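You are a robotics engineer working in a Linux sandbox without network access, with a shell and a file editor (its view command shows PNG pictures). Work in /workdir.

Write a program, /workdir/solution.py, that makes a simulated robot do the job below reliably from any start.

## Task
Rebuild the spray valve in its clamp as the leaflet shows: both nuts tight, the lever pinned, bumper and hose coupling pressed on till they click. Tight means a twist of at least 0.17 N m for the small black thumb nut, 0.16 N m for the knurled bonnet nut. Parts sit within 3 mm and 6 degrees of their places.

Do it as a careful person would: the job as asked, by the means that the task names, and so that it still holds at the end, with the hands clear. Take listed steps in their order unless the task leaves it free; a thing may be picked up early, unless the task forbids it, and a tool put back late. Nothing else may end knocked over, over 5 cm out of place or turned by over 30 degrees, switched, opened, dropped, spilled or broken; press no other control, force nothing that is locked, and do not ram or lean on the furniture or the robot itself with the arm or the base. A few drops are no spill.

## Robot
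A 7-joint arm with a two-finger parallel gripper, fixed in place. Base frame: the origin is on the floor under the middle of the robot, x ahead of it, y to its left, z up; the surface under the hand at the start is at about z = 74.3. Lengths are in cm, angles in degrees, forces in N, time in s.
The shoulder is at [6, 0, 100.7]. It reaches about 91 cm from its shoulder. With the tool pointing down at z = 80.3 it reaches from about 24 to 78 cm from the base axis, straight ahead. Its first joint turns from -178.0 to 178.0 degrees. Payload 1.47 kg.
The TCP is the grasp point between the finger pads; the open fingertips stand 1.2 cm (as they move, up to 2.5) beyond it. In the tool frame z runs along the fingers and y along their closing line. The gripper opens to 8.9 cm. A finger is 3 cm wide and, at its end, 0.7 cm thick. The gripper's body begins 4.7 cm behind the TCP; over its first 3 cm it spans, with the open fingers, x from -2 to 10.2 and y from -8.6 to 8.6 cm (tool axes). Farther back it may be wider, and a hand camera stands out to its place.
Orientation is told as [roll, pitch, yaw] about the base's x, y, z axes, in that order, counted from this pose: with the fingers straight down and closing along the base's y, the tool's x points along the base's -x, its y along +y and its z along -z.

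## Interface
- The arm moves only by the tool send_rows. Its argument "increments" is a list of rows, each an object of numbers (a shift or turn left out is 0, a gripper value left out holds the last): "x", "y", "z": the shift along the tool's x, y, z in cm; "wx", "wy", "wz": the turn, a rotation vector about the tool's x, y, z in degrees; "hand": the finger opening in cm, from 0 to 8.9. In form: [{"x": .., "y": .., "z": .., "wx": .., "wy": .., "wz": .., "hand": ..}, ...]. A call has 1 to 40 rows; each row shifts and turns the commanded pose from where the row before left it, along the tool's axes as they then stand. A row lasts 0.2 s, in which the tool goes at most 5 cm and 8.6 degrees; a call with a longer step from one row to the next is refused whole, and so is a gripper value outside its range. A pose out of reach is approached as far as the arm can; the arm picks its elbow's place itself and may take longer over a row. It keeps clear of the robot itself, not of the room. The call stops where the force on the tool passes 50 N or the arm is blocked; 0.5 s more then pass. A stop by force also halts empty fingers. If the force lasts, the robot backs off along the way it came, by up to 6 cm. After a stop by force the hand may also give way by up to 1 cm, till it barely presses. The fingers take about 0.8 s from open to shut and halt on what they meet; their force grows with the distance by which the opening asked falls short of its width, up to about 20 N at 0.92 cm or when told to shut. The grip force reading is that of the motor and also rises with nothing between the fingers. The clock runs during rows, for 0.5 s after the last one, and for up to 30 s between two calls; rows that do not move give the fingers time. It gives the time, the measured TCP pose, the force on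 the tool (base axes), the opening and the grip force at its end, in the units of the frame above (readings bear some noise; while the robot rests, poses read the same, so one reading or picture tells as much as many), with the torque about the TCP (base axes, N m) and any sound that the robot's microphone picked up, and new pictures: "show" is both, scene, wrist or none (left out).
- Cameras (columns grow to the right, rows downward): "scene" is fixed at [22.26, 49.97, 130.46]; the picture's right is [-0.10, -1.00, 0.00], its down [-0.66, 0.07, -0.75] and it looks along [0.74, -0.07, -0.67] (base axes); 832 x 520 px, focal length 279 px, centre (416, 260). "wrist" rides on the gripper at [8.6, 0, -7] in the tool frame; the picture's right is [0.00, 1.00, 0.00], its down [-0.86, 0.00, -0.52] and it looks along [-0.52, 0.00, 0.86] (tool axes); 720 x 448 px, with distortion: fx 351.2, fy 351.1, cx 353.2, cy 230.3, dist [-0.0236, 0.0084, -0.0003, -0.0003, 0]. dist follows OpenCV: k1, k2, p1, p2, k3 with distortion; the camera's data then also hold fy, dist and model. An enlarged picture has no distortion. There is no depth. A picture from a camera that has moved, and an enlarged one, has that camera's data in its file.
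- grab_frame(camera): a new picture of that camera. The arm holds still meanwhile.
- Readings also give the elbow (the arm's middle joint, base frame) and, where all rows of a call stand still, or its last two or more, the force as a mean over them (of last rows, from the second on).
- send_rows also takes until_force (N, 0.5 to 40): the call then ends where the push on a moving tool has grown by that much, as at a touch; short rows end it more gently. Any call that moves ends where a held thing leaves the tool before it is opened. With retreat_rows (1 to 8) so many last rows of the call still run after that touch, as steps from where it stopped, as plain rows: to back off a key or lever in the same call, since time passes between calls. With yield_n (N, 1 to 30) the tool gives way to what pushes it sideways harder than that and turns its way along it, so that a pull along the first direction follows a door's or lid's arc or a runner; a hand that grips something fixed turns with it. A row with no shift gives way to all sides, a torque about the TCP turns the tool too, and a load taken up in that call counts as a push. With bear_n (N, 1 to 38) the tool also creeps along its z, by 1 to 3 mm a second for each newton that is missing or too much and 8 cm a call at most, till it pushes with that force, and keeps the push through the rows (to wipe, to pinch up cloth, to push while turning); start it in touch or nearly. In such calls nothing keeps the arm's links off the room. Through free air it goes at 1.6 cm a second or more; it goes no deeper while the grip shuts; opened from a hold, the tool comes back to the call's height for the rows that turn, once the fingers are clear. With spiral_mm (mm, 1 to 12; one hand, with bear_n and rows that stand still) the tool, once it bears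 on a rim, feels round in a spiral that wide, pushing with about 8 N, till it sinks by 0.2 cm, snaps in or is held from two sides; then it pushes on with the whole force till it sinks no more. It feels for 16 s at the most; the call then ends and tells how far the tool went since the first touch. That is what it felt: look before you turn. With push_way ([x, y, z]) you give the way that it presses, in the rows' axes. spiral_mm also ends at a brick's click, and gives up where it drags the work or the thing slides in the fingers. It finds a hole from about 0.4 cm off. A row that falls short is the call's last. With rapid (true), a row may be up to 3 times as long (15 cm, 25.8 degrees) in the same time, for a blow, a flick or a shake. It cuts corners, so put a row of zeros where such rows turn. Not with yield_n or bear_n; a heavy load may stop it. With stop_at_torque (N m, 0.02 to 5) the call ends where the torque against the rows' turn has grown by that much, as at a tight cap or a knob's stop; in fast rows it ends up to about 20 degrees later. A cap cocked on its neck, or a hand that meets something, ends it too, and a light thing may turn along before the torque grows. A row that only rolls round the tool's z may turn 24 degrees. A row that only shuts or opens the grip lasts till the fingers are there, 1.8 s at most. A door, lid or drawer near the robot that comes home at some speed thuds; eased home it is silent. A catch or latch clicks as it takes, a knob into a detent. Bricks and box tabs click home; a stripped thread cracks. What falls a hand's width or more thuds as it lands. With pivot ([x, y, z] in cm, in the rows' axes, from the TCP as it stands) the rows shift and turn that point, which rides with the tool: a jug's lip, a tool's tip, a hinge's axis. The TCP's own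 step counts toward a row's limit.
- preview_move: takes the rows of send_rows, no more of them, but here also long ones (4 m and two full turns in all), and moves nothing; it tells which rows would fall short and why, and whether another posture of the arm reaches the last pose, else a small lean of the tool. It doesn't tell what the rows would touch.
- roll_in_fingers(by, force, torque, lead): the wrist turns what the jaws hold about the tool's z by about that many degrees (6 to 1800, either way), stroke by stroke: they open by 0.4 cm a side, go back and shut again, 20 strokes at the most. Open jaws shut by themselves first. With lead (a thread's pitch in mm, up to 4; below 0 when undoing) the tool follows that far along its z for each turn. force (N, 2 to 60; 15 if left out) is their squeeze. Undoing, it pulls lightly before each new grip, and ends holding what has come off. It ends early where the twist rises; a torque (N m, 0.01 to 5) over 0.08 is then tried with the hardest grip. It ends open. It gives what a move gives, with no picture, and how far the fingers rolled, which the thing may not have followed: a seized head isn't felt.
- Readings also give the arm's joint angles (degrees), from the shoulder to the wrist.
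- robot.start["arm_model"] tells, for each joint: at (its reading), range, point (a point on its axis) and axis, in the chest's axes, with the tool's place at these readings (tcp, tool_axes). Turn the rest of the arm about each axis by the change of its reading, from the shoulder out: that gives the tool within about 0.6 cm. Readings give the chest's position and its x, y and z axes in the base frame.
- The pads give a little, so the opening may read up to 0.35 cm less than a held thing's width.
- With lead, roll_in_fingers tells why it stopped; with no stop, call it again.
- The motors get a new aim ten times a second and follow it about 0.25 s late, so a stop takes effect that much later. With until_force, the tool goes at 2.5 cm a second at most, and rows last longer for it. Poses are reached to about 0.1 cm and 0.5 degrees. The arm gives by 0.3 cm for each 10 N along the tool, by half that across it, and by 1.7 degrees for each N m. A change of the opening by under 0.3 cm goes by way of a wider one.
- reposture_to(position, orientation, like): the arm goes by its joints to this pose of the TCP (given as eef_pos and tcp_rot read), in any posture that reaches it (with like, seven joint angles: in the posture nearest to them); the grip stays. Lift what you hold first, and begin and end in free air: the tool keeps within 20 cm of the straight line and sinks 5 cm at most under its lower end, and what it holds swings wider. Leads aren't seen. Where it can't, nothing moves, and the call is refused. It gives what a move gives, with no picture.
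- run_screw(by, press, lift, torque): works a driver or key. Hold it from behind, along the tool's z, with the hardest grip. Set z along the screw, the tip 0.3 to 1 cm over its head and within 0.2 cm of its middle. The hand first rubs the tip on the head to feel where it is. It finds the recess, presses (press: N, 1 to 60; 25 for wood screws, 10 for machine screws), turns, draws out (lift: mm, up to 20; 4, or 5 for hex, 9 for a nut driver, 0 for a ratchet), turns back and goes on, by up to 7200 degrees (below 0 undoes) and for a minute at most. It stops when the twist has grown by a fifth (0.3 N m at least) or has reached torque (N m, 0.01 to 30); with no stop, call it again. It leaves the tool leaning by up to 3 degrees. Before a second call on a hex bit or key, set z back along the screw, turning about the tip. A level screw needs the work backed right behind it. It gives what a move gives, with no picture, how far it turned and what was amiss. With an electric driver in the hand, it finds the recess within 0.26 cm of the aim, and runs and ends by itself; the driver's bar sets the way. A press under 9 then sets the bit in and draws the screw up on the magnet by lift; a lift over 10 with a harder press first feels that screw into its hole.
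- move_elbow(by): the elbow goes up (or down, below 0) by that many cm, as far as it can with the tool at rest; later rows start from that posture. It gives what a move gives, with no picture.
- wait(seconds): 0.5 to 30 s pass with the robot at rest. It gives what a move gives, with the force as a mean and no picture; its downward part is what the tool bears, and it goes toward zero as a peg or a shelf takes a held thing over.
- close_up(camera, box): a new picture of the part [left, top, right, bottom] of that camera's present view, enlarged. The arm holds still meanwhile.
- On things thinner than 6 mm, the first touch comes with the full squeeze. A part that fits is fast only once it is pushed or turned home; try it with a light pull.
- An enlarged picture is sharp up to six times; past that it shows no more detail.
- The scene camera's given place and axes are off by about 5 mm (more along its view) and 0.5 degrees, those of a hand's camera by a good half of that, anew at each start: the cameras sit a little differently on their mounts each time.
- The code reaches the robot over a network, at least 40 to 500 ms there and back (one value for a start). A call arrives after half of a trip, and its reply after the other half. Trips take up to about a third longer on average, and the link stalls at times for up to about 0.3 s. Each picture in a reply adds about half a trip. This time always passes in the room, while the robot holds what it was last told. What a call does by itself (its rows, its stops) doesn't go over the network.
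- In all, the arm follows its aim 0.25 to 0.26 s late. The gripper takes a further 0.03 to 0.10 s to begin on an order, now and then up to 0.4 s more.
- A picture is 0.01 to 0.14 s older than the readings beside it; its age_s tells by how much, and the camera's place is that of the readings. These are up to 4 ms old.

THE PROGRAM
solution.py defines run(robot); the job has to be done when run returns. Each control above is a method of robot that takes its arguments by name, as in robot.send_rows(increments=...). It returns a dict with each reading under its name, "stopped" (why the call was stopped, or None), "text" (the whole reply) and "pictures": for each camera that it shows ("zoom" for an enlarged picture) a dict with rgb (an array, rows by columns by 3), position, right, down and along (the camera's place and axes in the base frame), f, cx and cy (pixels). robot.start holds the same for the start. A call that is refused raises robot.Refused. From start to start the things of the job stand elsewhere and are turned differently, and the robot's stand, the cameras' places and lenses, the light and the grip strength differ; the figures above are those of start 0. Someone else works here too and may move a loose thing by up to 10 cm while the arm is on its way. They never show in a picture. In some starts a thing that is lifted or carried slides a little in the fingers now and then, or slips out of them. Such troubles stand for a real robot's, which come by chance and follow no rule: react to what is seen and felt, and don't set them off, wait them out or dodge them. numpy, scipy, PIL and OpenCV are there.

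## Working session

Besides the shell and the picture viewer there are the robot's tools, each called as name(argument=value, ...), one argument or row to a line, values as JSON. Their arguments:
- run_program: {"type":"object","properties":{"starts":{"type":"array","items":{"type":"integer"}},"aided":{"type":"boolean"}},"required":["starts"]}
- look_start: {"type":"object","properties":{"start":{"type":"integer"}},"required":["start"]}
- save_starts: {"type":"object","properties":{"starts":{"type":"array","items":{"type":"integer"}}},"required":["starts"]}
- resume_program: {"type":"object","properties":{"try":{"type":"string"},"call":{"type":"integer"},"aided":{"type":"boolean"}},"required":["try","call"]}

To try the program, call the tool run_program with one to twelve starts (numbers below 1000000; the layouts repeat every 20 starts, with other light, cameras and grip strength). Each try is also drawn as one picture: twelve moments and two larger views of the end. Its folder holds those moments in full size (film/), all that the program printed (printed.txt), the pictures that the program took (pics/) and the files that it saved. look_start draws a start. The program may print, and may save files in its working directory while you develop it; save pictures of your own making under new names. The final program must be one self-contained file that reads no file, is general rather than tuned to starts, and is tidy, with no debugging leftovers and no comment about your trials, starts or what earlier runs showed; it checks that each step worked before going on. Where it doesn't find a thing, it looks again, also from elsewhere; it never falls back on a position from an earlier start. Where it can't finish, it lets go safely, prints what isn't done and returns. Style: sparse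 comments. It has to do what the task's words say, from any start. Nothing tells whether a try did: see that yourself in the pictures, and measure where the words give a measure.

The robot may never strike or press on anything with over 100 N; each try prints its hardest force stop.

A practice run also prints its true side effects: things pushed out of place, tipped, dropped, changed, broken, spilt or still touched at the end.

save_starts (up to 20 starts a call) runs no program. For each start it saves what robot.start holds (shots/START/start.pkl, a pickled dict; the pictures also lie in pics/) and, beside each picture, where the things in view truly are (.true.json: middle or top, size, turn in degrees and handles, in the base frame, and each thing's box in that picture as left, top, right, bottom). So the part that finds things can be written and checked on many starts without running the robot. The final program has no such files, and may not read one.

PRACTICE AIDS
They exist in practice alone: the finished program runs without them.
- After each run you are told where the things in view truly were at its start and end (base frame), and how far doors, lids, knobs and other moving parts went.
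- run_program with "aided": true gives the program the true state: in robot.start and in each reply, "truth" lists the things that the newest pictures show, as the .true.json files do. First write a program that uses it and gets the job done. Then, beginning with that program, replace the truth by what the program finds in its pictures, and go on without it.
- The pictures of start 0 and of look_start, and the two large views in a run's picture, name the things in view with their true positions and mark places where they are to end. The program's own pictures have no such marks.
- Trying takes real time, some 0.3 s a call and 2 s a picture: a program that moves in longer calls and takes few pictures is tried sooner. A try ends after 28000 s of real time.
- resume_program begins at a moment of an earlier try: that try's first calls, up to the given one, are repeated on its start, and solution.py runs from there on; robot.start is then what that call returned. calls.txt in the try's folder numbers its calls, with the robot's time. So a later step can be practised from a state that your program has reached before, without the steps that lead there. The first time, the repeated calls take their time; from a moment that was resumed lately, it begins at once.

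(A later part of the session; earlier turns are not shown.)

```bash
cd /workdir/dev; cat p7_job.py
```

```text
# ---------------------------------------------------------------- the job

PROBES = [(0, 0), (0.09, 0), (-0.09, 0), (0, 0.07), (0, -0.07), (0.18, 0), (-0.18, 0),
          (0.08, 0.08), (-0.08, -0.08), (0.08, -0.08), (-0.08, 0.08), (0.28, 0), (-0.28, 0), (0, 0.15), (0, -0.15),
          (0.39, 0), (-0.39, 0)]
PITCHES = {THUMB_NUT: 1.0, BONNET_NUT: 1.5}
PROOF_TORQUES = (0.28, 0.28, 0.28, 0.21, 0.21)
CLICKING = (BUMPER, COUPLING)


class Hand:
    """Takes a part, keeps track of it in the fingers and lets it go."""

    def __init__(self, arm, bench):
        self.arm, self.bench = arm, bench
        self.part = self.plan = self.held = None

    def pick(self, part, plan, way_out):
        arm, bench = self.arm, self.bench
        tool = plan.start @ plan.grasp
        height = fingertip(plan.opening) - (tool.inv() @ plan.start)(part.points)[:, 2].min()
        arm.travel(tool + -tool.axis * (height + 1.0), hand=plan.opening)
        arm.settle(tool + -tool.axis * (height + 1.0), 0.2)
        view = arm.picture(plan.start(part.centre), part.radius + 1.2)
        fit = fit_part([view], part, plan.start, [0.15] * 3 + [0] * 3, 0.3, bench.screens(part, plan.start(part.centre)[2] - arm.level))
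        if fit.length > 3 * part.radius and fit.quality < 0.25:
            raise Trouble(f"the {part.name} is no longer where it was")
        arm.move(tool, step=0.5, until_force=5)
        arm.settle(tool, 0.11)
        if not arm.at(tool, 0.35):
            raise Trouble(f"the fingers met something near the {part.name}")
        arm.grip(0)
        if not -0.5 < arm.opening - plan.width < 0.15:
            raise Trouble(f"the fingers did not close on the {part.name}")
        self.part, self.plan = part, plan
        self.held = Pose(arm.pose.inv()(plan.start.p) * [1, 0, 1], plan.grasp.R.T)
        del bench.places[part]
        if way_out.any() and not self.move(tool + Z * way_out[2], tool + way_out, step=0.5, until_force=15):
            self.release()
            raise Trouble(f"the {part.name} is stuck")
        self.move(tool + way_out + -tool.axis * 3, step=1, rest=0)

    def check_hold(self):
        arm, part = self.arm, self.part
        if arm.opening < self.plan.width / 2 or "left the tool" in str(arm.stopped):
            below = arm.pose(self.held(part.centre))
            below[2] = self.bench.level_at(below)
            pose = Pose(below, self.bench.valve.R) @ part.landings[0]
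            self.bench.places[part] = pose + flat(below - pose(part.centre))
            self.part = None
            raise Trouble(f"the {part.name} slipped out")

    def move(self, *poses, **options):
        free = self.arm.move(*poses, **options)
        self.check_hold()
        return free

    def carry(self, pose):
        try:
            self.arm.glide(pose)
        finally:
            self.check_hold()

    def measure(self):
        """Corrects the part's pose in the fingers from a picture."""
        arm, part = self.arm, self.part
        view = arm.picture(arm.pose(self.held(part.centre)), part.radius + 1.0)
        expected = view.tool @ self.held
        fit = fit_part([view], part, expected, [0.1, 0.02, 0.03, 3 * (part is GASKET), 0, 0], 0.22)
        loose = fit_part([view], part, expected, [0.3, 0.02, 0.3, 3 * (part is GASKET), 8, 0], 0.55)
        fit = loose if loose.quality > fit.quality + 0.2 else fit
        if fit.quality > 0.45 and fit.length > 3 and part is not LEVER:
            self.held = view.tool.inv() @ fit.pose

    def tool_at(self, goal, short=0.0):
        return goal @ (self.held.inv() + short * Z)

    def short_of(self, goal):
        return float((goal.inv() @ self.arm.pose)(self.held.p)[2])

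    def regrip(self, goal):
        """Lets a part that its seat already guides line up with it."""
        arm, short = self.arm, self.short_of(goal)
        arm.grip(self.plan.width + 0.6)
        arm.grip(0)
        self.check_hold()
        self.held = arm.pose.inv() @ goal @ Pose(short * Z)

    def release(self, back=4.0):
        arm = self.arm
        arm.grip(self.plan.width + 0.9)
        self.part = None
        arm.move(arm.pose + -arm.pose.axis * back, step=1.5)

    def slide(self, part, start, end):
        arm = self.arm
        arm.travel(start + -start.axis * 5, hand=0)
        arm.move(start, step=0.5, until_force=4)
        if arm.at(start):
            arm.move(end, step=0.3, until_force=6)
            self.bench.places[part] += flat(arm.pose.p - start.p) * 0.85
            arm.move(arm.pose + -0.4 * unit(end.p - start.p), rest=0)
        arm.move(arm.pose + -arm.pose.axis * 4, step=1.5)

    def set_down(self, goal):
        part, tool = self.part, self.tool_at(goal)
        self.carry(tool + 0.8 * Z)
        self.move(tool + -0.4 * Z, step=0.2, until_force=3)
        self.bench.places[part] = goal
        self.release()


class Job:
    def __init__(self, robot):
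        self.arm = Arm(robot)
        self.bench = Bench(self.arm)
        self.hand = Hand(self.arm, self.bench)
        self.shunned, self.misses = [], 0
        self.brought, self.fast = set(), set()

    def take(self, planner, plan):
        self.shunned.append(plan.start @ plan.grasp)
        self.misses += 1
        self.hand.pick(planner.part, plan, planner.way_out(plan))
        self.shunned.pop()
        self.misses = 0

    def clear_way(self, part):
        """Moves aside the loose parts that this one, once seated, would shut in."""
        bench = self.bench
        body = (bench.valve @ part.seat)(part.points)
        for other in PARTS[PARTS.index(part) + 1:]:
            pose = bench.places.get(other)
            if pose is None or cKDTree(body[:, :2]).query(pose(other.points)[:, :2])[0].min() > 3.5:
                continue
            later = Planner(bench, other, added=body).to_bench(pose)
            if not later or later.cost > 8:
                pose = bench.locate(other)
                planner = Planner(bench, other, self.shunned)
                plan = planner.to_bench(pose)
                if plan:
                    self.take(planner, plan)
                    self.hand.set_down(plan.goal)

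    def fetch(self, part, pose):
        """Takes the part in a grip that suits its seat; where it lies badly, it is moved first."""
        for _ in range(5):
            pose = pose or self.bench.locate(part)
            planner = Planner(self.bench, part, self.shunned)
            direct = planner.to_seat(pose)
            detour = planner.to_bench(pose) if not direct or direct.cost > 8 else None
            plan = direct if direct and not (detour and detour.cost + 3 < direct.cost) else detour
            stroke = planner.stroke(pose) if not plan or self.misses > 2 else None
            if stroke:
                self.shunned.append(stroke[0])
                self.misses = 1
                self.hand.slide(part, *stroke)
            elif plan:
                self.take(planner, plan)
                if plan is direct:
                    return plan.goal
                self.hand.set_down(plan.goal)
            else:
                raise Trouble(f"the fingers have no way to the {part.name}")
            pose = None
        raise Trouble(f"the {part.name} could not be taken in a useful grip")

    def feed(self, goal):
        """Feels the held part into its seat; gives the seat as it was felt."""
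        arm, hand, part = self.arm, self.hand, self.hand.part
        sideways = abs(goal.axis[2]) < 0.5
        hand.carry(hand.tool_at(goal, part.entry + 0.8) + Z * (2.5 if sideways else 3.7))
        hand.measure()
        short, force = part.entry + 0.3, 10 if part is SLEEVE else 6
        for probe in PROBES:
            aim = goal + goal.R @ [*probe, 0]
            hand.move(hand.tool_at(aim, short), step=1.5)
            arm.settle(hand.tool_at(aim, short))
            hand.move(hand.tool_at(aim, part.drop - {SPRING: 0, STEM: 0.55}.get(part, 0.3)), step=0.2, until_force=force)
            if part is STEM and hand.short_of(goal) < -0.35:
                self.undo(SPRING)
                raise Trouble("the stem feels no spring under it")
            if hand.short_of(goal) < part.drop + part.leeway:
                return aim
            if part is SLEEVE and hand.short_of(goal) < 5.5:
                hand.regrip(goal)
            short = hand.short_of(goal) + 0.3
            hand.move(hand.tool_at(aim, short), rest=0)
        self.shunned.append(arm.pose)
        if part is PIN:
            self.undo(LEVER)
        raise Trouble(f"the {part.name} did not go in")

    def undo(self, part):
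        self.bench.seated.remove(part)
        (self.brought if part is SPRING else self.fast).discard(part)

    def press_home(self, goal):
        arm, hand, part = self.arm, self.hand, self.hand.part
        forces = [10, 16, 22, 30]
        while "snap" not in arm.heard and "click" not in arm.heard:
            if not forces:
                raise Trouble(f"the {part.name} did not click")
            hand.move(hand.tool_at(goal, -0.3 - forces[0] / 10), step=0.15, until_force=forces.pop(0))
        self.fast.add(part)
        home = hand.short_of(goal)
        hand.move(hand.tool_at(goal, home + (0.4 if part is COUPLING else 0.15)), rest=2)
        if hand.short_of(goal) > 0.3:
            self.fast.remove(part)
            raise Trouble(f"the {part.name} came off again")
        hand.move(hand.tool_at(goal, home))

    def nest_lever(self, goal):
        """Slides the lever's eye, just clear of the fork's floor, up to the backstop."""
        hand = self.hand
        tool = hand.tool_at(goal, hand.short_of(goal) + 0.07)
        hand.move(tool, rest=2)
        hand.move(tool + -0.9 * self.bench.valve.R[:, 0], step=0.1, until_force=5)
        self.fast.add(LEVER)

    def tighten(self, nut, short):
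        arm, width = self.arm, nut.holds[0].width
        grasp = Pose(Z * (0.3 + fingertip(width)), DOWN)
        tool = min((pose @ grasp for pose in rolled(nut, self.bench.valve @ nut.seat)),
                   key=lambda pose: abs(arm.twist(pose) - 180))
        arm.travel(tool + 3 * Z, hand=width + 1.0)
        arm.move(tool + short * Z, until_force=5)
        arm.settle(tool + short * Z)
        for _ in range(4):
            arm.call("roll_in_fingers", by=900, lead=PITCHES[nut] * (arm.pose.p[2] > tool.p[2]), torque=0.2)
            if arm.stopped:
                break
        for torque in PROOF_TORQUES:
            if abs(arm.call("roll_in_fingers", by=60, torque=torque)["fingers rolled"]) < 6 and "twist" in str(arm.stopped):
                self.fast.add(nut)
                break
        arm.move(arm.pose + 4 * Z)

    def insert(self, part, pose):
        arm, bench, hand = self.arm, self.bench, self.hand
        goal = self.fetch(part, pose)
        self.brought.add(part)
        self.fast.discard(part)
        arm.heard = ""
        goal = self.feed(goal + 0.2 * bench.valve.R[:, 0] * (part is LEVER))
        if part in CLICKING:
            self.press_home(goal)
        if part is LEVER:
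            self.nest_lever(goal)
        bench.places[part] = bench.valve @ part.seat
        hand.release()

    def advance(self, part):
        """Looks how far the part has got and does what it needs next."""
        bench, pose = self.bench, None
        if part in self.brought:
            pose = bench.at_seat(part)
        else:
            self.clear_way(part)
        short = bench.short_of_seat(part, pose) if pose else np.inf
        if short < 0.3 and (part in self.fast or part not in (*PITCHES, *CLICKING, LEVER)):
            bench.places[part] = bench.valve @ part.seat
            bench.seated.append(part)
        elif part in PITCHES and short < part.drop + 0.25:
            self.tighten(part, short)
        else:
            if pose:
                bench.places[part] = pose
            self.insert(part, pose if short < np.inf else None)

    def recover(self):
        """Backs out of a failed step and sets down what the fingers hold."""
        arm, hand = self.arm, self.hand
        if not hand.part:
            arm.grip(arm.opening + 1.0)
            arm.move(arm.pose + -arm.pose.axis * 3)
            return
        part, plan = hand.part, hand.plan
        engaged = norm(hand.tool_at(plan.goal).p - arm.pose.p) < part.entry + 0.5
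        if engaged and not hand.move(hand.tool_at(plan.goal, part.entry + 0.8), step=0.5, until_force=15):
            hand.release()
        else:
            hand.set_down(Planner(self.bench, part).spare_place(plan))

    def left(self):
        return [part for part in PARTS if part not in self.bench.seated]

    def persist(self, step):
        """Does the step; after trouble, gets the hand free again."""
        for action in (step, self.recover, self.recover, self.recover):
            try:
                action()
                return action is step
            except Trouble as trouble:
                print(f"Trouble: {trouble}.")
        raise GiveUp("the hand did not get free")

    def assemble(self):
        for step in (self.bench.find_valve, self.bench.survey):
            if not any(self.persist(step) for _ in range(3)):
                raise GiveUp("the bench could not be surveyed")
        steps = dict.fromkeys(PARTS, 0)
        while self.left():
            part = self.left()[0]
            steps[part] += 1
            if steps[part] > 12:
                raise GiveUp(f"the {part.name} would not go into its place")
            self.bench.troubles[part] += not self.persist(lambda: self.advance(part))

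    def stand_clear(self):
        if self.hand.part:
            self.hand.release()
        self.arm.rise()


def run(robot):
    job = Job(robot)
    try:
        job.assemble()
        print("The valve is rebuilt.")
    except GiveUp as reason:
        print(f"Stopped: {reason}. Not done: {', '.join(part.name for part in job.left())}.")
    try:
        job.stand_clear()
    except Trouble as trouble:
        print(f"The hand may not be clear: {trouble}.")
```

```bash
cd /workdir/dev; cat p0_head.py p2_arm.py p3_model.py
```

```text
"""Rebuilds the spray valve in its clamp. Lengths in cm, angles in degrees, forces in N."""
from copy import copy
from dataclasses import dataclass, field, replace
from itertools import product
from math import acos, atan2, degrees, hypot, sqrt

import cv2
import numpy as np
from scipy.optimize import least_squares
from scipy.spatial import cKDTree
from scipy.spatial.transform import Rotation

X, Y, Z = np.eye(3)
DOWN = np.diag([-1.0, 1.0, -1.0])
CAMERA_AT = np.array([8.626, 0.0, -7.0])
CAMERA_AXES = np.array([[0.0, -0.8561, -0.5168], [1.0, 0.0, 0.0], [0.0, -0.5168, 0.8561]])
WRIST_SIZE = np.array([720, 448])


class Trouble(Exception):
    """A step went wrong in a way that another attempt may mend."""


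class GiveUp(Exception):
    """The job cannot be finished."""


# ---------------------------------------------------------------- geometry

def norm(v):
    return hypot(*v)


def unit(v):
    v = np.asarray(v, float)
    return v / (np.linalg.norm(v, axis=-1, keepdims=True) + 1e-12)


def flat(v):
    return np.array([v[0], v[1], 0.0])


def turn(vector):
    return cv2.Rodrigues(np.radians(np.asarray(vector, float)))[0]


def turn_of(R):
    return np.degrees(cv2.Rodrigues(R)[0][:, 0])


def angle(a, b):
    return degrees(acos(min(1.0, max(-1.0, np.dot(a, b) / (norm(a) * norm(b) + 1e-12)))))


def swing(a, b):
    """The shortest rotation that takes direction a to direction b."""
    axis = np.cross(a, b)
    if norm(axis) < 1e-9:
        axis = np.cross(a, [0.6, 0.8, 0.1])
    return turn(unit(axis) * angle(a, b))


def heading(v):
    return degrees(atan2(v[1], v[0]))


def first(option):
    return option[0]


class Pose:
    def __init__(self, p=(0, 0, 0), R=None):
        self.p = np.array(p, float)
        self.R = np.eye(3) if R is None else np.array(R, float)

    def __matmul__(self, other):
        return Pose(self(other.p), self.R @ other.R)

    def __call__(self, points):
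        return np.asarray(points, float) @ self.R.T + self.p

    def __add__(self, shift):
        return Pose(self.p + shift, self.R)

    def inv(self):
        return Pose(-self.R.T @ self.p, self.R.T)

    def nudged(self, d):
        """Shifted by d[:3] and turned by d[3:], both in the pose's own axes."""
        return self @ Pose(d[:3], turn(d[3:6]))

    def turned(self, point, vector):
        """Turned about one of its own points."""
        return self @ Pose(point, turn(vector)) @ Pose(-point)

    @property
    def axis(self):
        return self.R[:, 2]


def along(p, axis):
    return Pose(p, swing(Z, unit(axis)))


class Mesh:
    """A closed surface of quads, stored as a grid that wraps round both ways."""

    def __init__(self, grid):
        self.grid = np.asarray(grid, float)
        n, m = self.grid.shape[:2]
        index = np.arange(n * m).reshape(n, m)
        right, below = np.roll(index, -1, 1), np.roll(index, -1, 0)
        self.points = self.grid.reshape(-1, 3)
        self.quads = np.stack([index, right, np.roll(right, -1, 0), below], -1).reshape(-1, 4)
        corners = self.points[self.quads]
        self.middles = corners.mean(1)
        self.normals = np.cross(corners[:, 2] - corners[:, 0], corners[:, 3] - corners[:, 1])
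        edges = np.concatenate([np.stack([index, right, index, np.roll(index, 1, 0)], -1),
                                np.stack([index, below, index, np.roll(index, 1, 1)], -1)])
        self.edges = edges.reshape(-1, 4)

    def moved(self, pose):
        return Mesh(pose(self.grid))

    def rim(self, eye, spacing):
        """Points and directions on the edges between faces turned to and from the eye."""
        seen = ((eye - self.middles) * self.normals).sum(1) > 0
        edges = self.edges[seen[self.edges[:, 2]] != seen[self.edges[:, 3]]]
        a, d = self.points[edges[:, 0]], self.points[edges[:, 1]] - self.points[edges[:, 0]]
        counts = np.ceil(np.linalg.norm(d, axis=1) / spacing - 1e-6).astype(int)
        k = np.repeat(np.arange(len(a)), counts)
        share = (np.arange(len(k)) - np.repeat(np.cumsum(counts) - counts, counts) + 0.5) / counts[k]
        return a[k] + share[:, None] * d[k], unit(d[k])


def lathe(profile, sides=36):
    """A body of revolution about z from its closed (radius, height) outline."""
    r, z = np.array(profile, float).T[:, :, None]
    a = np.linspace(0, 2 * np.pi, sides, endpoint=False)
    return Mesh(np.stack([r * np.cos(a), r * np.sin(a), z + 0 * a], -1))


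def tube(inner, outer, low, high, bevel=0.0, inner_bevel=0.0):
    outside = [(outer, low), (outer, high)]
    inside = [(inner, high), (inner, low)]
    if bevel:
        outside = [(outer - bevel, low), (outer, low + bevel), (outer, high - bevel), (outer - bevel, high)]
    if inner_bevel:
        b = inner_bevel
        inside = [(inner + b, high), (inner, high - b), (inner, low + b), (inner + b, low)]
    return lathe(outside + inside)


def loft(sections):
    """A bar along z from its rectangular sections (x0, x1, y0, y1, z)."""
    rings = [np.array([(x0, y0, z), (x1, y0, z), (x1, y1, z), (x0, y1, z)], float)
             for x0, x1, y0, y1, z in sections]
    return Mesh([rings[0] * 0 + rings[0].mean(0)] + rings + [rings[-1] * 0 + rings[-1].mean(0)])


def box(x0, x1, y0, y1, z0, z1):
    return loft([(x0, x1, y0, y1, z0), (x0, x1, y0, y1, z1)])


def cloud(meshes, spacing=0.35):
    """Points strewn evenly over the meshes."""
    points = []
    for mesh in meshes:
        for a, b, c, d in mesh.points[mesh.quads]:
            s = np.linspace(0, 1, int(max(norm(b - a), norm(c - d)) / spacing) + 2)[:, None, None]
            t = np.linspace(0, 1, int(max(norm(d - a), norm(c - b)) / spacing) + 2)[None, :, None]
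            points.append(((a + s * (b - a)) * (1 - t) + (d + s * (c - d)) * t).reshape(-1, 3))
    points = np.concatenate(points)
    return points[np.unique(np.round(points / spacing), axis=0, return_index=True)[1]]


def fingertip(opening):
    """How far the fingertips stand beyond the TCP."""
    return sqrt(5.5 ** 2 - (opening / 2 - 0.9) ** 2) - 3.0


def hand_meshes(opening):
    tip, meshes = fingertip(opening), []
    for side in (-1, 1):
        def section(half, inner, outer, z):
            return (-half, half, *sorted((side * (opening / 2 + inner), side * (opening / 2 + outer))), z)
        meshes.append(loft([section(1.75, 0.3, 1.95, tip - 4.6), section(1.75, 0.3, 1.95, tip - 3.3),
                            section(1.3, 0.3, 1.4, tip - 3.2), section(1.3, 0.3, 1.3, tip - 1.9)]))
        meshes.append(loft([section(1.55, 0, 0.75, tip - 4.0), section(1.55, 0, 0.75, tip - 0.35),
                            section(1.25, 0, 0.72, tip)]))
    return meshes


# ---------------------------------------------------------------- the arm

MOUNT = Pose(CAMERA_AT, Rotation.from_matrix(CAMERA_AXES).as_matrix())
OPEN = 8.9
CARRY, SWING = 15.5, 18.0
HAND_CORNERS = np.array([(x, side * y, z) for side in (-1, 1) for x, y, z in (
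    (1.5, 5.2, 2.5), (-1.5, 5.2, 2.5), (2, 8.6, -5), (-2, 8.6, -5), (10.8, 4.6, -6), (10.8, 4.6, -10), (-5.7, 1.8, -7),
    (5, 5, -25), (-5, 5, -25))])
WRIST_LENGTH, WRIST_OFFSET, ARM_LENGTH = 24.7, 7.6, 63.5


def attitude(yaw, tilt=(0, 0, 0)):
    return turn(tilt) @ turn(Z * yaw) @ DOWN


def yaw_of(R):
    return heading((R[1, 1] - R[0, 0], -R[1, 0] - R[0, 1]))


def tilt_of(R):
    return turn_of(swing(-Z, R[:, 2]))


def rows_through(start, poses, step, turn_step=8.0):
    rows = []
    for end in poses:
        shift, spin = end.p - start.p, turn_of(start.R.T @ end.R)
        count = int(max(norm(shift) / step, norm(spin) / turn_step)) + 1
        R = start.R
        for _ in range(count):
            rows.append(dict(zip(("x", "y", "z", "wx", "wy", "wz"), (np.r_[R.T @ shift, spin] / count).tolist())))
            R = R @ turn(spin / count)
        start = end
    return rows


def stated_camera(picture):
    axes = np.array([picture["right"], picture["down"], picture["along"]]).T
    return Pose(picture["position"], Rotation.from_matrix(axes).as_matrix())


class Arm:
    """Moves and pictures, all in the frame in which the wrist camera's places are told."""

    def __init__(self, robot):
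        self.robot = robot
        start = robot.start
        self.shoulder = np.array(start["chest position"]) + start["arm_model"]["point"][0]
        self.level = 74.3
        self.mount_error = np.zeros(6)
        self.balance = 1.0
        self.offsets = []
        self.heard = ""
        self.note(start)
        self.aim = self.reading

    def note(self, reply):
        self.reading = Pose(reply["eef_pos"], Rotation.from_euler("xyz", reply["tcp_rot"], True).as_matrix() @ DOWN)
        self.pose = self.reading + self.offset()
        self.opening, self.joints = reply["grip_width"], reply["joint angles"]
        self.force, self.stopped, self.text = np.array(reply["contact_force"]), reply["stopped"], reply["text"]
        self.heard += str(reply.get("heard", ""))

    def offset(self):
        return np.median(self.offsets, 0) if self.offsets else np.zeros(3)

    def call(self, name, **arguments):
        try:
            reply = getattr(self.robot, name)(**arguments)
        except self.robot.Refused as refusal:
            raise Trouble(f"{name} was refused: {refusal}")
        if "eef_pos" in reply:
            self.note(reply)
            self.aim = self.reading
        return reply

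    def flange(self, pose):
        return pose.p - WRIST_LENGTH * pose.axis - self.shoulder

    def twist(self, pose):
        """The hand's turn against the arm; the last joint's dead zone lies round 0."""
        return (yaw_of(pose.R) - heading(self.flange(pose))) % 360

    def wrist(self, pose):
        """The wrist joint's place, from the shoulder."""
        out = self.flange(pose)
        across = out - (out @ pose.axis) * pose.axis
        return out - across * (WRIST_OFFSET / norm(across))

    def strain(self, pose):
        """Zero for an easy pose, about one at the limits of the arm."""
        wrist = self.wrist(pose)
        stretch, level = norm(wrist), norm(wrist[:2])
        slope = atan2(wrist[2], level) - 0.23 - acos(min(1.0, (stretch ** 2 + 346) / (70.2 * stretch)))
        bend = angle([wrist[0], wrist[1], level * np.tan(max(slope, -1.5))], pose.axis)
        return max(0.0, (stretch - ARM_LENGTH) / 2.5 + 1, (abs(self.twist(pose) - 180) - 115) / 35,
                   (30 - norm((self.flange(pose) - 7 * pose.axis)[:2])) / 8, min(1.0, (40 - bend) / 18))

    def within_reach(self, pose):
        out = flat(self.flange(pose))
        return pose + unit(out) * (max(0.0, 22 - norm(out)) - 1.1 * max(0.0, norm(self.wrist(pose)) - ARM_LENGTH))

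    def send(self, rows, **options):
        for first in range(0, len(rows), 40):
            self.call("send_rows", increments=rows[first:first + 40], **options)
            if self.stopped:
                break

    def move(self, *poses, step=3.0, hand=None, rest=1, **options):
        """Goes straight through the poses; tells whether nothing stopped it."""
        rows = rows_through(self.aim + self.offset(), poses, step) + [{} for _ in range(rest)]
        if hand is not None:
            rows[0]["hand"] = float(np.clip(hand, 0, OPEN))
        self.send(rows, **options)
        goal, push = poses[-1], norm(self.force)
        if not self.stopped and self.at(goal, 0.5 + 0.1 * push, 1.5 + 0.1 * push):
            miss = self.pose.p - goal.p
            drift = miss * max(0.0, 1 - 0.05 / (norm(miss) + 1e-6)) * (push < 2.5)
            self.aim = goal + (drift - self.offset())
        return not self.stopped

    def grip(self, opening):
        aim = self.aim
        self.send([{"hand": float(np.clip(opening, 0, OPEN))}, {}])
        if not self.stopped:
            self.aim = aim

    def way_up(self, pose, height):
        """Back along the fingers, then straight up till the wrist is as high as over a TCP at this height."""
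        lack = max(0.0, self.level + height + WRIST_LENGTH - self.shoulder[2] - self.flange(pose)[2])
        back = pose.axis * min(lack / max(-pose.axis[2], 0.1), 6 / (norm(pose.axis[:2]) + 1e-6))
        return self.within_reach(pose + -back), self.within_reach(pose + (lack * Z - flat(back)))

    def reposture(self, pose):
        like = [heading(self.flange(pose)), self.joints[1], 0, self.joints[3], 0, 70, 180 - self.twist(pose)]
        self.call("reposture_to", position=(pose.p - self.offset()).tolist(), like=like,
                  orientation=Rotation.from_matrix(pose.R @ DOWN).as_euler("xyz", True).tolist())
        if not self.stopped:
            self.aim = pose + -self.offset()

    def rise(self):
        way = self.way_up(self.pose, SWING)
        if not self.at(way[-1]):
            self.move(*way, rest=0)

    def travel(self, goal, hand=None):
        """Swings over everything on the bench and comes down on the goal."""
        self.rise()
        back, above = self.way_up(goal, SWING)
        self.reposture(above)
        if not self.stopped and (not self.at(goal) or hand is not None and abs(hand - self.opening) > 0.2):
            self.move(back, goal, hand=hand, rest=2)
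        if self.stopped or not self.at(goal, 0.8):
            raise Trouble(f"the arm did not get there ({self.stopped})")

    def glide(self, goal):
        """Like travel, but slowly and keeping what is held level."""
        (leave, first), (back, last), ends = self.way_up(self.pose, CARRY), self.way_up(goal, CARRY), []
        for pose in (first, last):
            yaw = self.twist(pose) + heading(self.flange(pose))
            ends.append(np.r_[pose.p, yaw, turn(-Z * yaw) @ tilt_of(pose.R)])
        change = abs(ends[1] - ends[0])
        count = int(max(norm(change[:3]) / 1.9, (change[3] + norm(change[4:])) / 7.5)) + 1
        way = [self.within_reach(Pose(q[:3], turn(Z * q[3]) @ turn(q[4:]) @ DOWN)) for q in np.linspace(*ends, count + 1)]
        if self.move(leave, *way, step=2.2, rest=0) and not self.at(last, 0.8):
            self.travel(goal)
        elif self.stopped or not self.move(back, goal, step=2.0) or not self.at(goal, 0.8):
            raise Trouble(f"the arm did not get there ({self.stopped})")

    def at(self, goal, shift=0.6, spin=2.5):
        return norm(self.pose.p - goal.p) < shift and norm(turn_of(self.pose.R.T @ goal.R)) < spin

    def settle(self, goal, tolerance=0.08):
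        """Takes out the drift that a longer move leaves."""
        for _ in range(3):
            if not self.at(goal, tolerance) and norm(self.force) < 2.5 and not self.stopped:
                self.move(goal)

    def camera_pose(self, target, eye, slack):
        """The handiest tool pose with the camera at eye and the target within slack degrees of its axis."""
        poses = []
        for yaw in range(0, 360, 20):
            R = attitude(yaw)
            spin = turn_of(swing(R @ MOUNT.axis, target - eye))
            R = turn(unit(spin) * max(0.0, norm(spin) - slack)) @ R
            poses.append(Pose(eye - R @ MOUNT.p, R))
        return min(poses, key=self.effort)

    def effort(self, pose):
        return (12 * self.strain(pose) ** 2 + angle(pose.axis, -Z) / 8
                + abs(self.twist(pose) - self.twist(self.pose)) / 60)

    def picture(self, target=None, half=3.0):
        """The wrist camera's whole view, or the part of it within about half cm of the target."""
        middle, size, q = WRIST_SIZE / 2, WRIST_SIZE * 1.0, 28 * Z
        if target is not None:
            q = (self.pose @ MOUNT.nudged(self.mount_error)).inv()(target)
            size = WRIST_SIZE * float(np.clip(2 * half * 351 / max(q[2], 1) / WRIST_SIZE[1], 1 / 6, 1))
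            middle = np.clip([353, 230] + 351 * q[:2] / max(q[2], 1), size / 2, WRIST_SIZE - size / 2)
        corners = np.clip(np.r_[middle - size / 2, middle + size / 2], 0, np.tile(WRIST_SIZE, 2))
        picture = self.call("close_up", camera="wrist", box=corners.tolist())["pictures"]["zoom"]
        stated = stated_camera(picture)
        self.offsets.append(stated.p - self.reading(MOUNT.p))
        self.pose = stated @ MOUNT.inv()
        return View(picture, stated.nudged(self.mount_error), self.pose, self.opening, self.balance, max(q[2], 5))

    def look(self, target, eye, half=None, slack=20):
        self.travel(self.within_reach(self.camera_pose(target, eye, slack)), hand=OPEN)
        return self.picture() if half is None else self.picture(target, half)


# ---------------------------------------------------------------- the valve

# Valve frame: origin on the mat under the head's axis, x along the tube, z up.
BOSS_TOP, RING_TOP, TUBE_HEIGHT, PIN_HEIGHT = 7.5, 6.75, 4.57, 9.02
BORE_X, FORK_X, COLLAR_X, NIPPLE_X = 10.0, 5.4, 12.23, 20.36
HOLES = [(0.565 * x, 0.565 * y, BOSS_TOP) for x in (-1, 1) for y in (-1, 1)]
MARKS = np.array(HOLES + [(BORE_X, 0, RING_TOP), (NIPPLE_X, 0, TUBE_HEIGHT)])
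ON_TUBE = along([0, 0, TUBE_HEIGHT], X)
RING = [lathe([(0.925, -0.6), (0.925, -0.05), (0.87, 0), (0.76, 0), (0.64, -0.12), (0.64, -0.6)])]
NIPPLE = [lathe([(0, -1.2), (0.63, -1.2), (0.63, -0.15), (0.5, 0), (0, 0)])]
HANDLE = [tube(0, 0.79, -8.6, -1.2, 0.06)]
BONNET_BOSS = lathe([(0, 4), (1.3, 4), (1.3, 6.1), (0.93, 6.1), (0.93, RING_TOP), (0, RING_TOP)], 18).moved(Pose(BORE_X * X))
PLATE = box(1.2, 11.2, -3.3, 3.3, 0, 0.7)
SCREWS = [tube(0, 0.42, 0.7, 0.9).moved(Pose([x, y, 0])) for x in (2.1, 10.3) for y in (-2.4, 2.4)]
BRASS = [lathe([(0, 7), (1.38, 7), (1.38, BOSS_TOP), (0.3, BOSS_TOP), (0.3, 9.35), (0, 9.35)], 18),
         tube(0, 0.93, 6.1, RING_TOP).moved(Pose(BORE_X * X)), tube(0, 0.64, 19.15, NIPPLE_X).moved(ON_TUBE)]
VALVE = [
    lathe([(0, 3.05), (1.5, 3.05), (1.6, 4.75), (2.65, 6.15), (2.65, 6.65), (2.2, 6.65), (2.2, 7), (1.38, 7),
           (1.38, BOSS_TOP), (0.3, BOSS_TOP), (0.3, 9.35), (0, 9.35)], 18),
    tube(0, 1.2, 0, COLLAR_X).moved(ON_TUBE),
    tube(0, 0.79, COLLAR_X, NIPPLE_X).moved(ON_TUBE),
    BONNET_BOSS,
    box(4.47, 6.2, -1.04, 1.04, 5, PIN_HEIGHT),
    tube(0, 0.8, -1.04, 1.04).moved(along([FORK_X, 0, PIN_HEIGHT], Y)),
    tube(0, 0.65, 1.04, 2.05).moved(along([FORK_X, 0, PIN_HEIGHT], Y)),
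    PLATE,
    box(3.5, 9.0, -1.7, 1.7, 0.7, 5.1),
]
VALVE_POINTS = cloud(VALVE)
MAT_THICKNESS = 0.3
BENCH_COLOUR = np.array([185.0, 182.0, 178.0])


def white_gain(colours):
    """The gain that gives the brightest of these colours the bench's usual white."""
    colours = colours.reshape(-1, 3)
    grey = colours.mean(1)
    return BENCH_COLOUR / (np.median(colours[grey >= np.percentile(grey, 75)], 0) + 1)


def green_patches(view, level):
    """Bench points of each large green patch, the one with most blue and red things in it first."""
    view = copy(view).recoloured(white_gain(view.rgb))
    green = cv2.morphologyEx((view.colour("green") > 0.045).astype(np.uint8), cv2.MORPH_OPEN, np.ones((3, 3)))
    bright = (view.colour("blue") > 0.15) | (view.colour("red") > 0.25)
    patches = []
    for pixels in blobs(green, 250):
        hull = np.zeros_like(green)
        cv2.fillConvexPoly(hull, cv2.convexHull(pixels.astype(np.int32)), 1)
        patches.append((float(bright[hull > 0].mean()), view.on_level(pixels, level)))
    return sorted(patches, key=lambda patch: -patch[0])


def spot_valve(view, level):
    """The valve's pose from the row of its three brass parts, or None."""
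    spots = [(pixels.mean(0), len(pixels)) for pixels in blobs(grow(view.colour("brass") > 0.16, 1), 25)]
    best = (2.0, None)
    for boss_pixel, area in spots:
        boss = view.on_level(boss_pixel, level + BOSS_TOP)
        if not 2.0 < area / view.scale(boss) ** 2 < 12:
            continue
        for ring_pixel, _ in spots:
            ring = view.on_level(ring_pixel, level + RING_TOP - 0.1)
            pose = Pose(boss - BOSS_TOP * Z, turn(Z * heading(ring - boss)))
            tip = pose([NIPPLE_X - 0.6, 0, TUBE_HEIGHT])
            miss = min(norm(view.on_level(pixel, tip[2]) - tip) for pixel, _ in spots)
            best = min(best, (abs(norm(flat(ring - boss)) - BORE_X) + miss / 2, pose), key=first)
    return best[1]


def sight_marks(view, valve, reach):
    """The valve's marks that this view shows, as (index, pixel)."""
    marks, found = valve(MARKS), []
    expected, scale = view.project(marks), view.scale(marks[0])
    spots = dark_spots(view, marks[0], 0.18)
    for shift in (spots[:, None] - expected[None, :4]).reshape(-1, 2):
        gaps = np.linalg.norm(spots[:, None] - expected[None, :4] - shift, axis=2)
        hits = [(k, spots[gaps[:, k].argmin()]) for k in range(4) if gaps[:, k].min() < 0.12 * scale]
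        if norm(shift) < 2 * reach * scale and len(hits) > max(2, len(found)):
            found = hits
    for k, meshes, others, axis, length in ((4, RING, [], Z, 5.0), (5, NIPPLE, HANDLE, valve.R[:, 0], 2.2)):
        if view.inside(expected[k], view.scale(marks[k])):
            fit = fit_outline([view], [("brass", meshes, others)], along(marks[k], axis), [reach] * 3 + [0] * 3, reach)
            if fit.quality > 0.6 and fit.quality * fit.length > length:
                found.append((k, view.project(fit.pose.p)))
    return found


def adjust(sights, valve):
    """The valve's pose and the camera's mounting error that explain all sights, and the misses left."""
    def misses(x):
        marks = Pose(x[:3], turn(Z * x[3]))(MARKS)
        seen = np.array([stated.nudged(x[4:]).inv()(marks[k]) for stated, k, _ in sights])
        return seen[:, :2] - seen[:, 2:] * np.array([slope for _, _, slope in sights])

    start = np.r_[valve.p, heading(valve.R[:, 0]), np.zeros(6)]
    slack = np.array([2, 2, 0.5, 5, 0.4, 0.4, 0.5, 0.3, 0.3, 0.3])
    x = least_squares(lambda x: np.r_[misses(x).ravel() / 0.02, (x - start) / slack], start, loss="soft_l1").x
    return Pose(x[:3], turn(Z * x[3])), x[4:], np.linalg.norm(misses(x), axis=1)
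```

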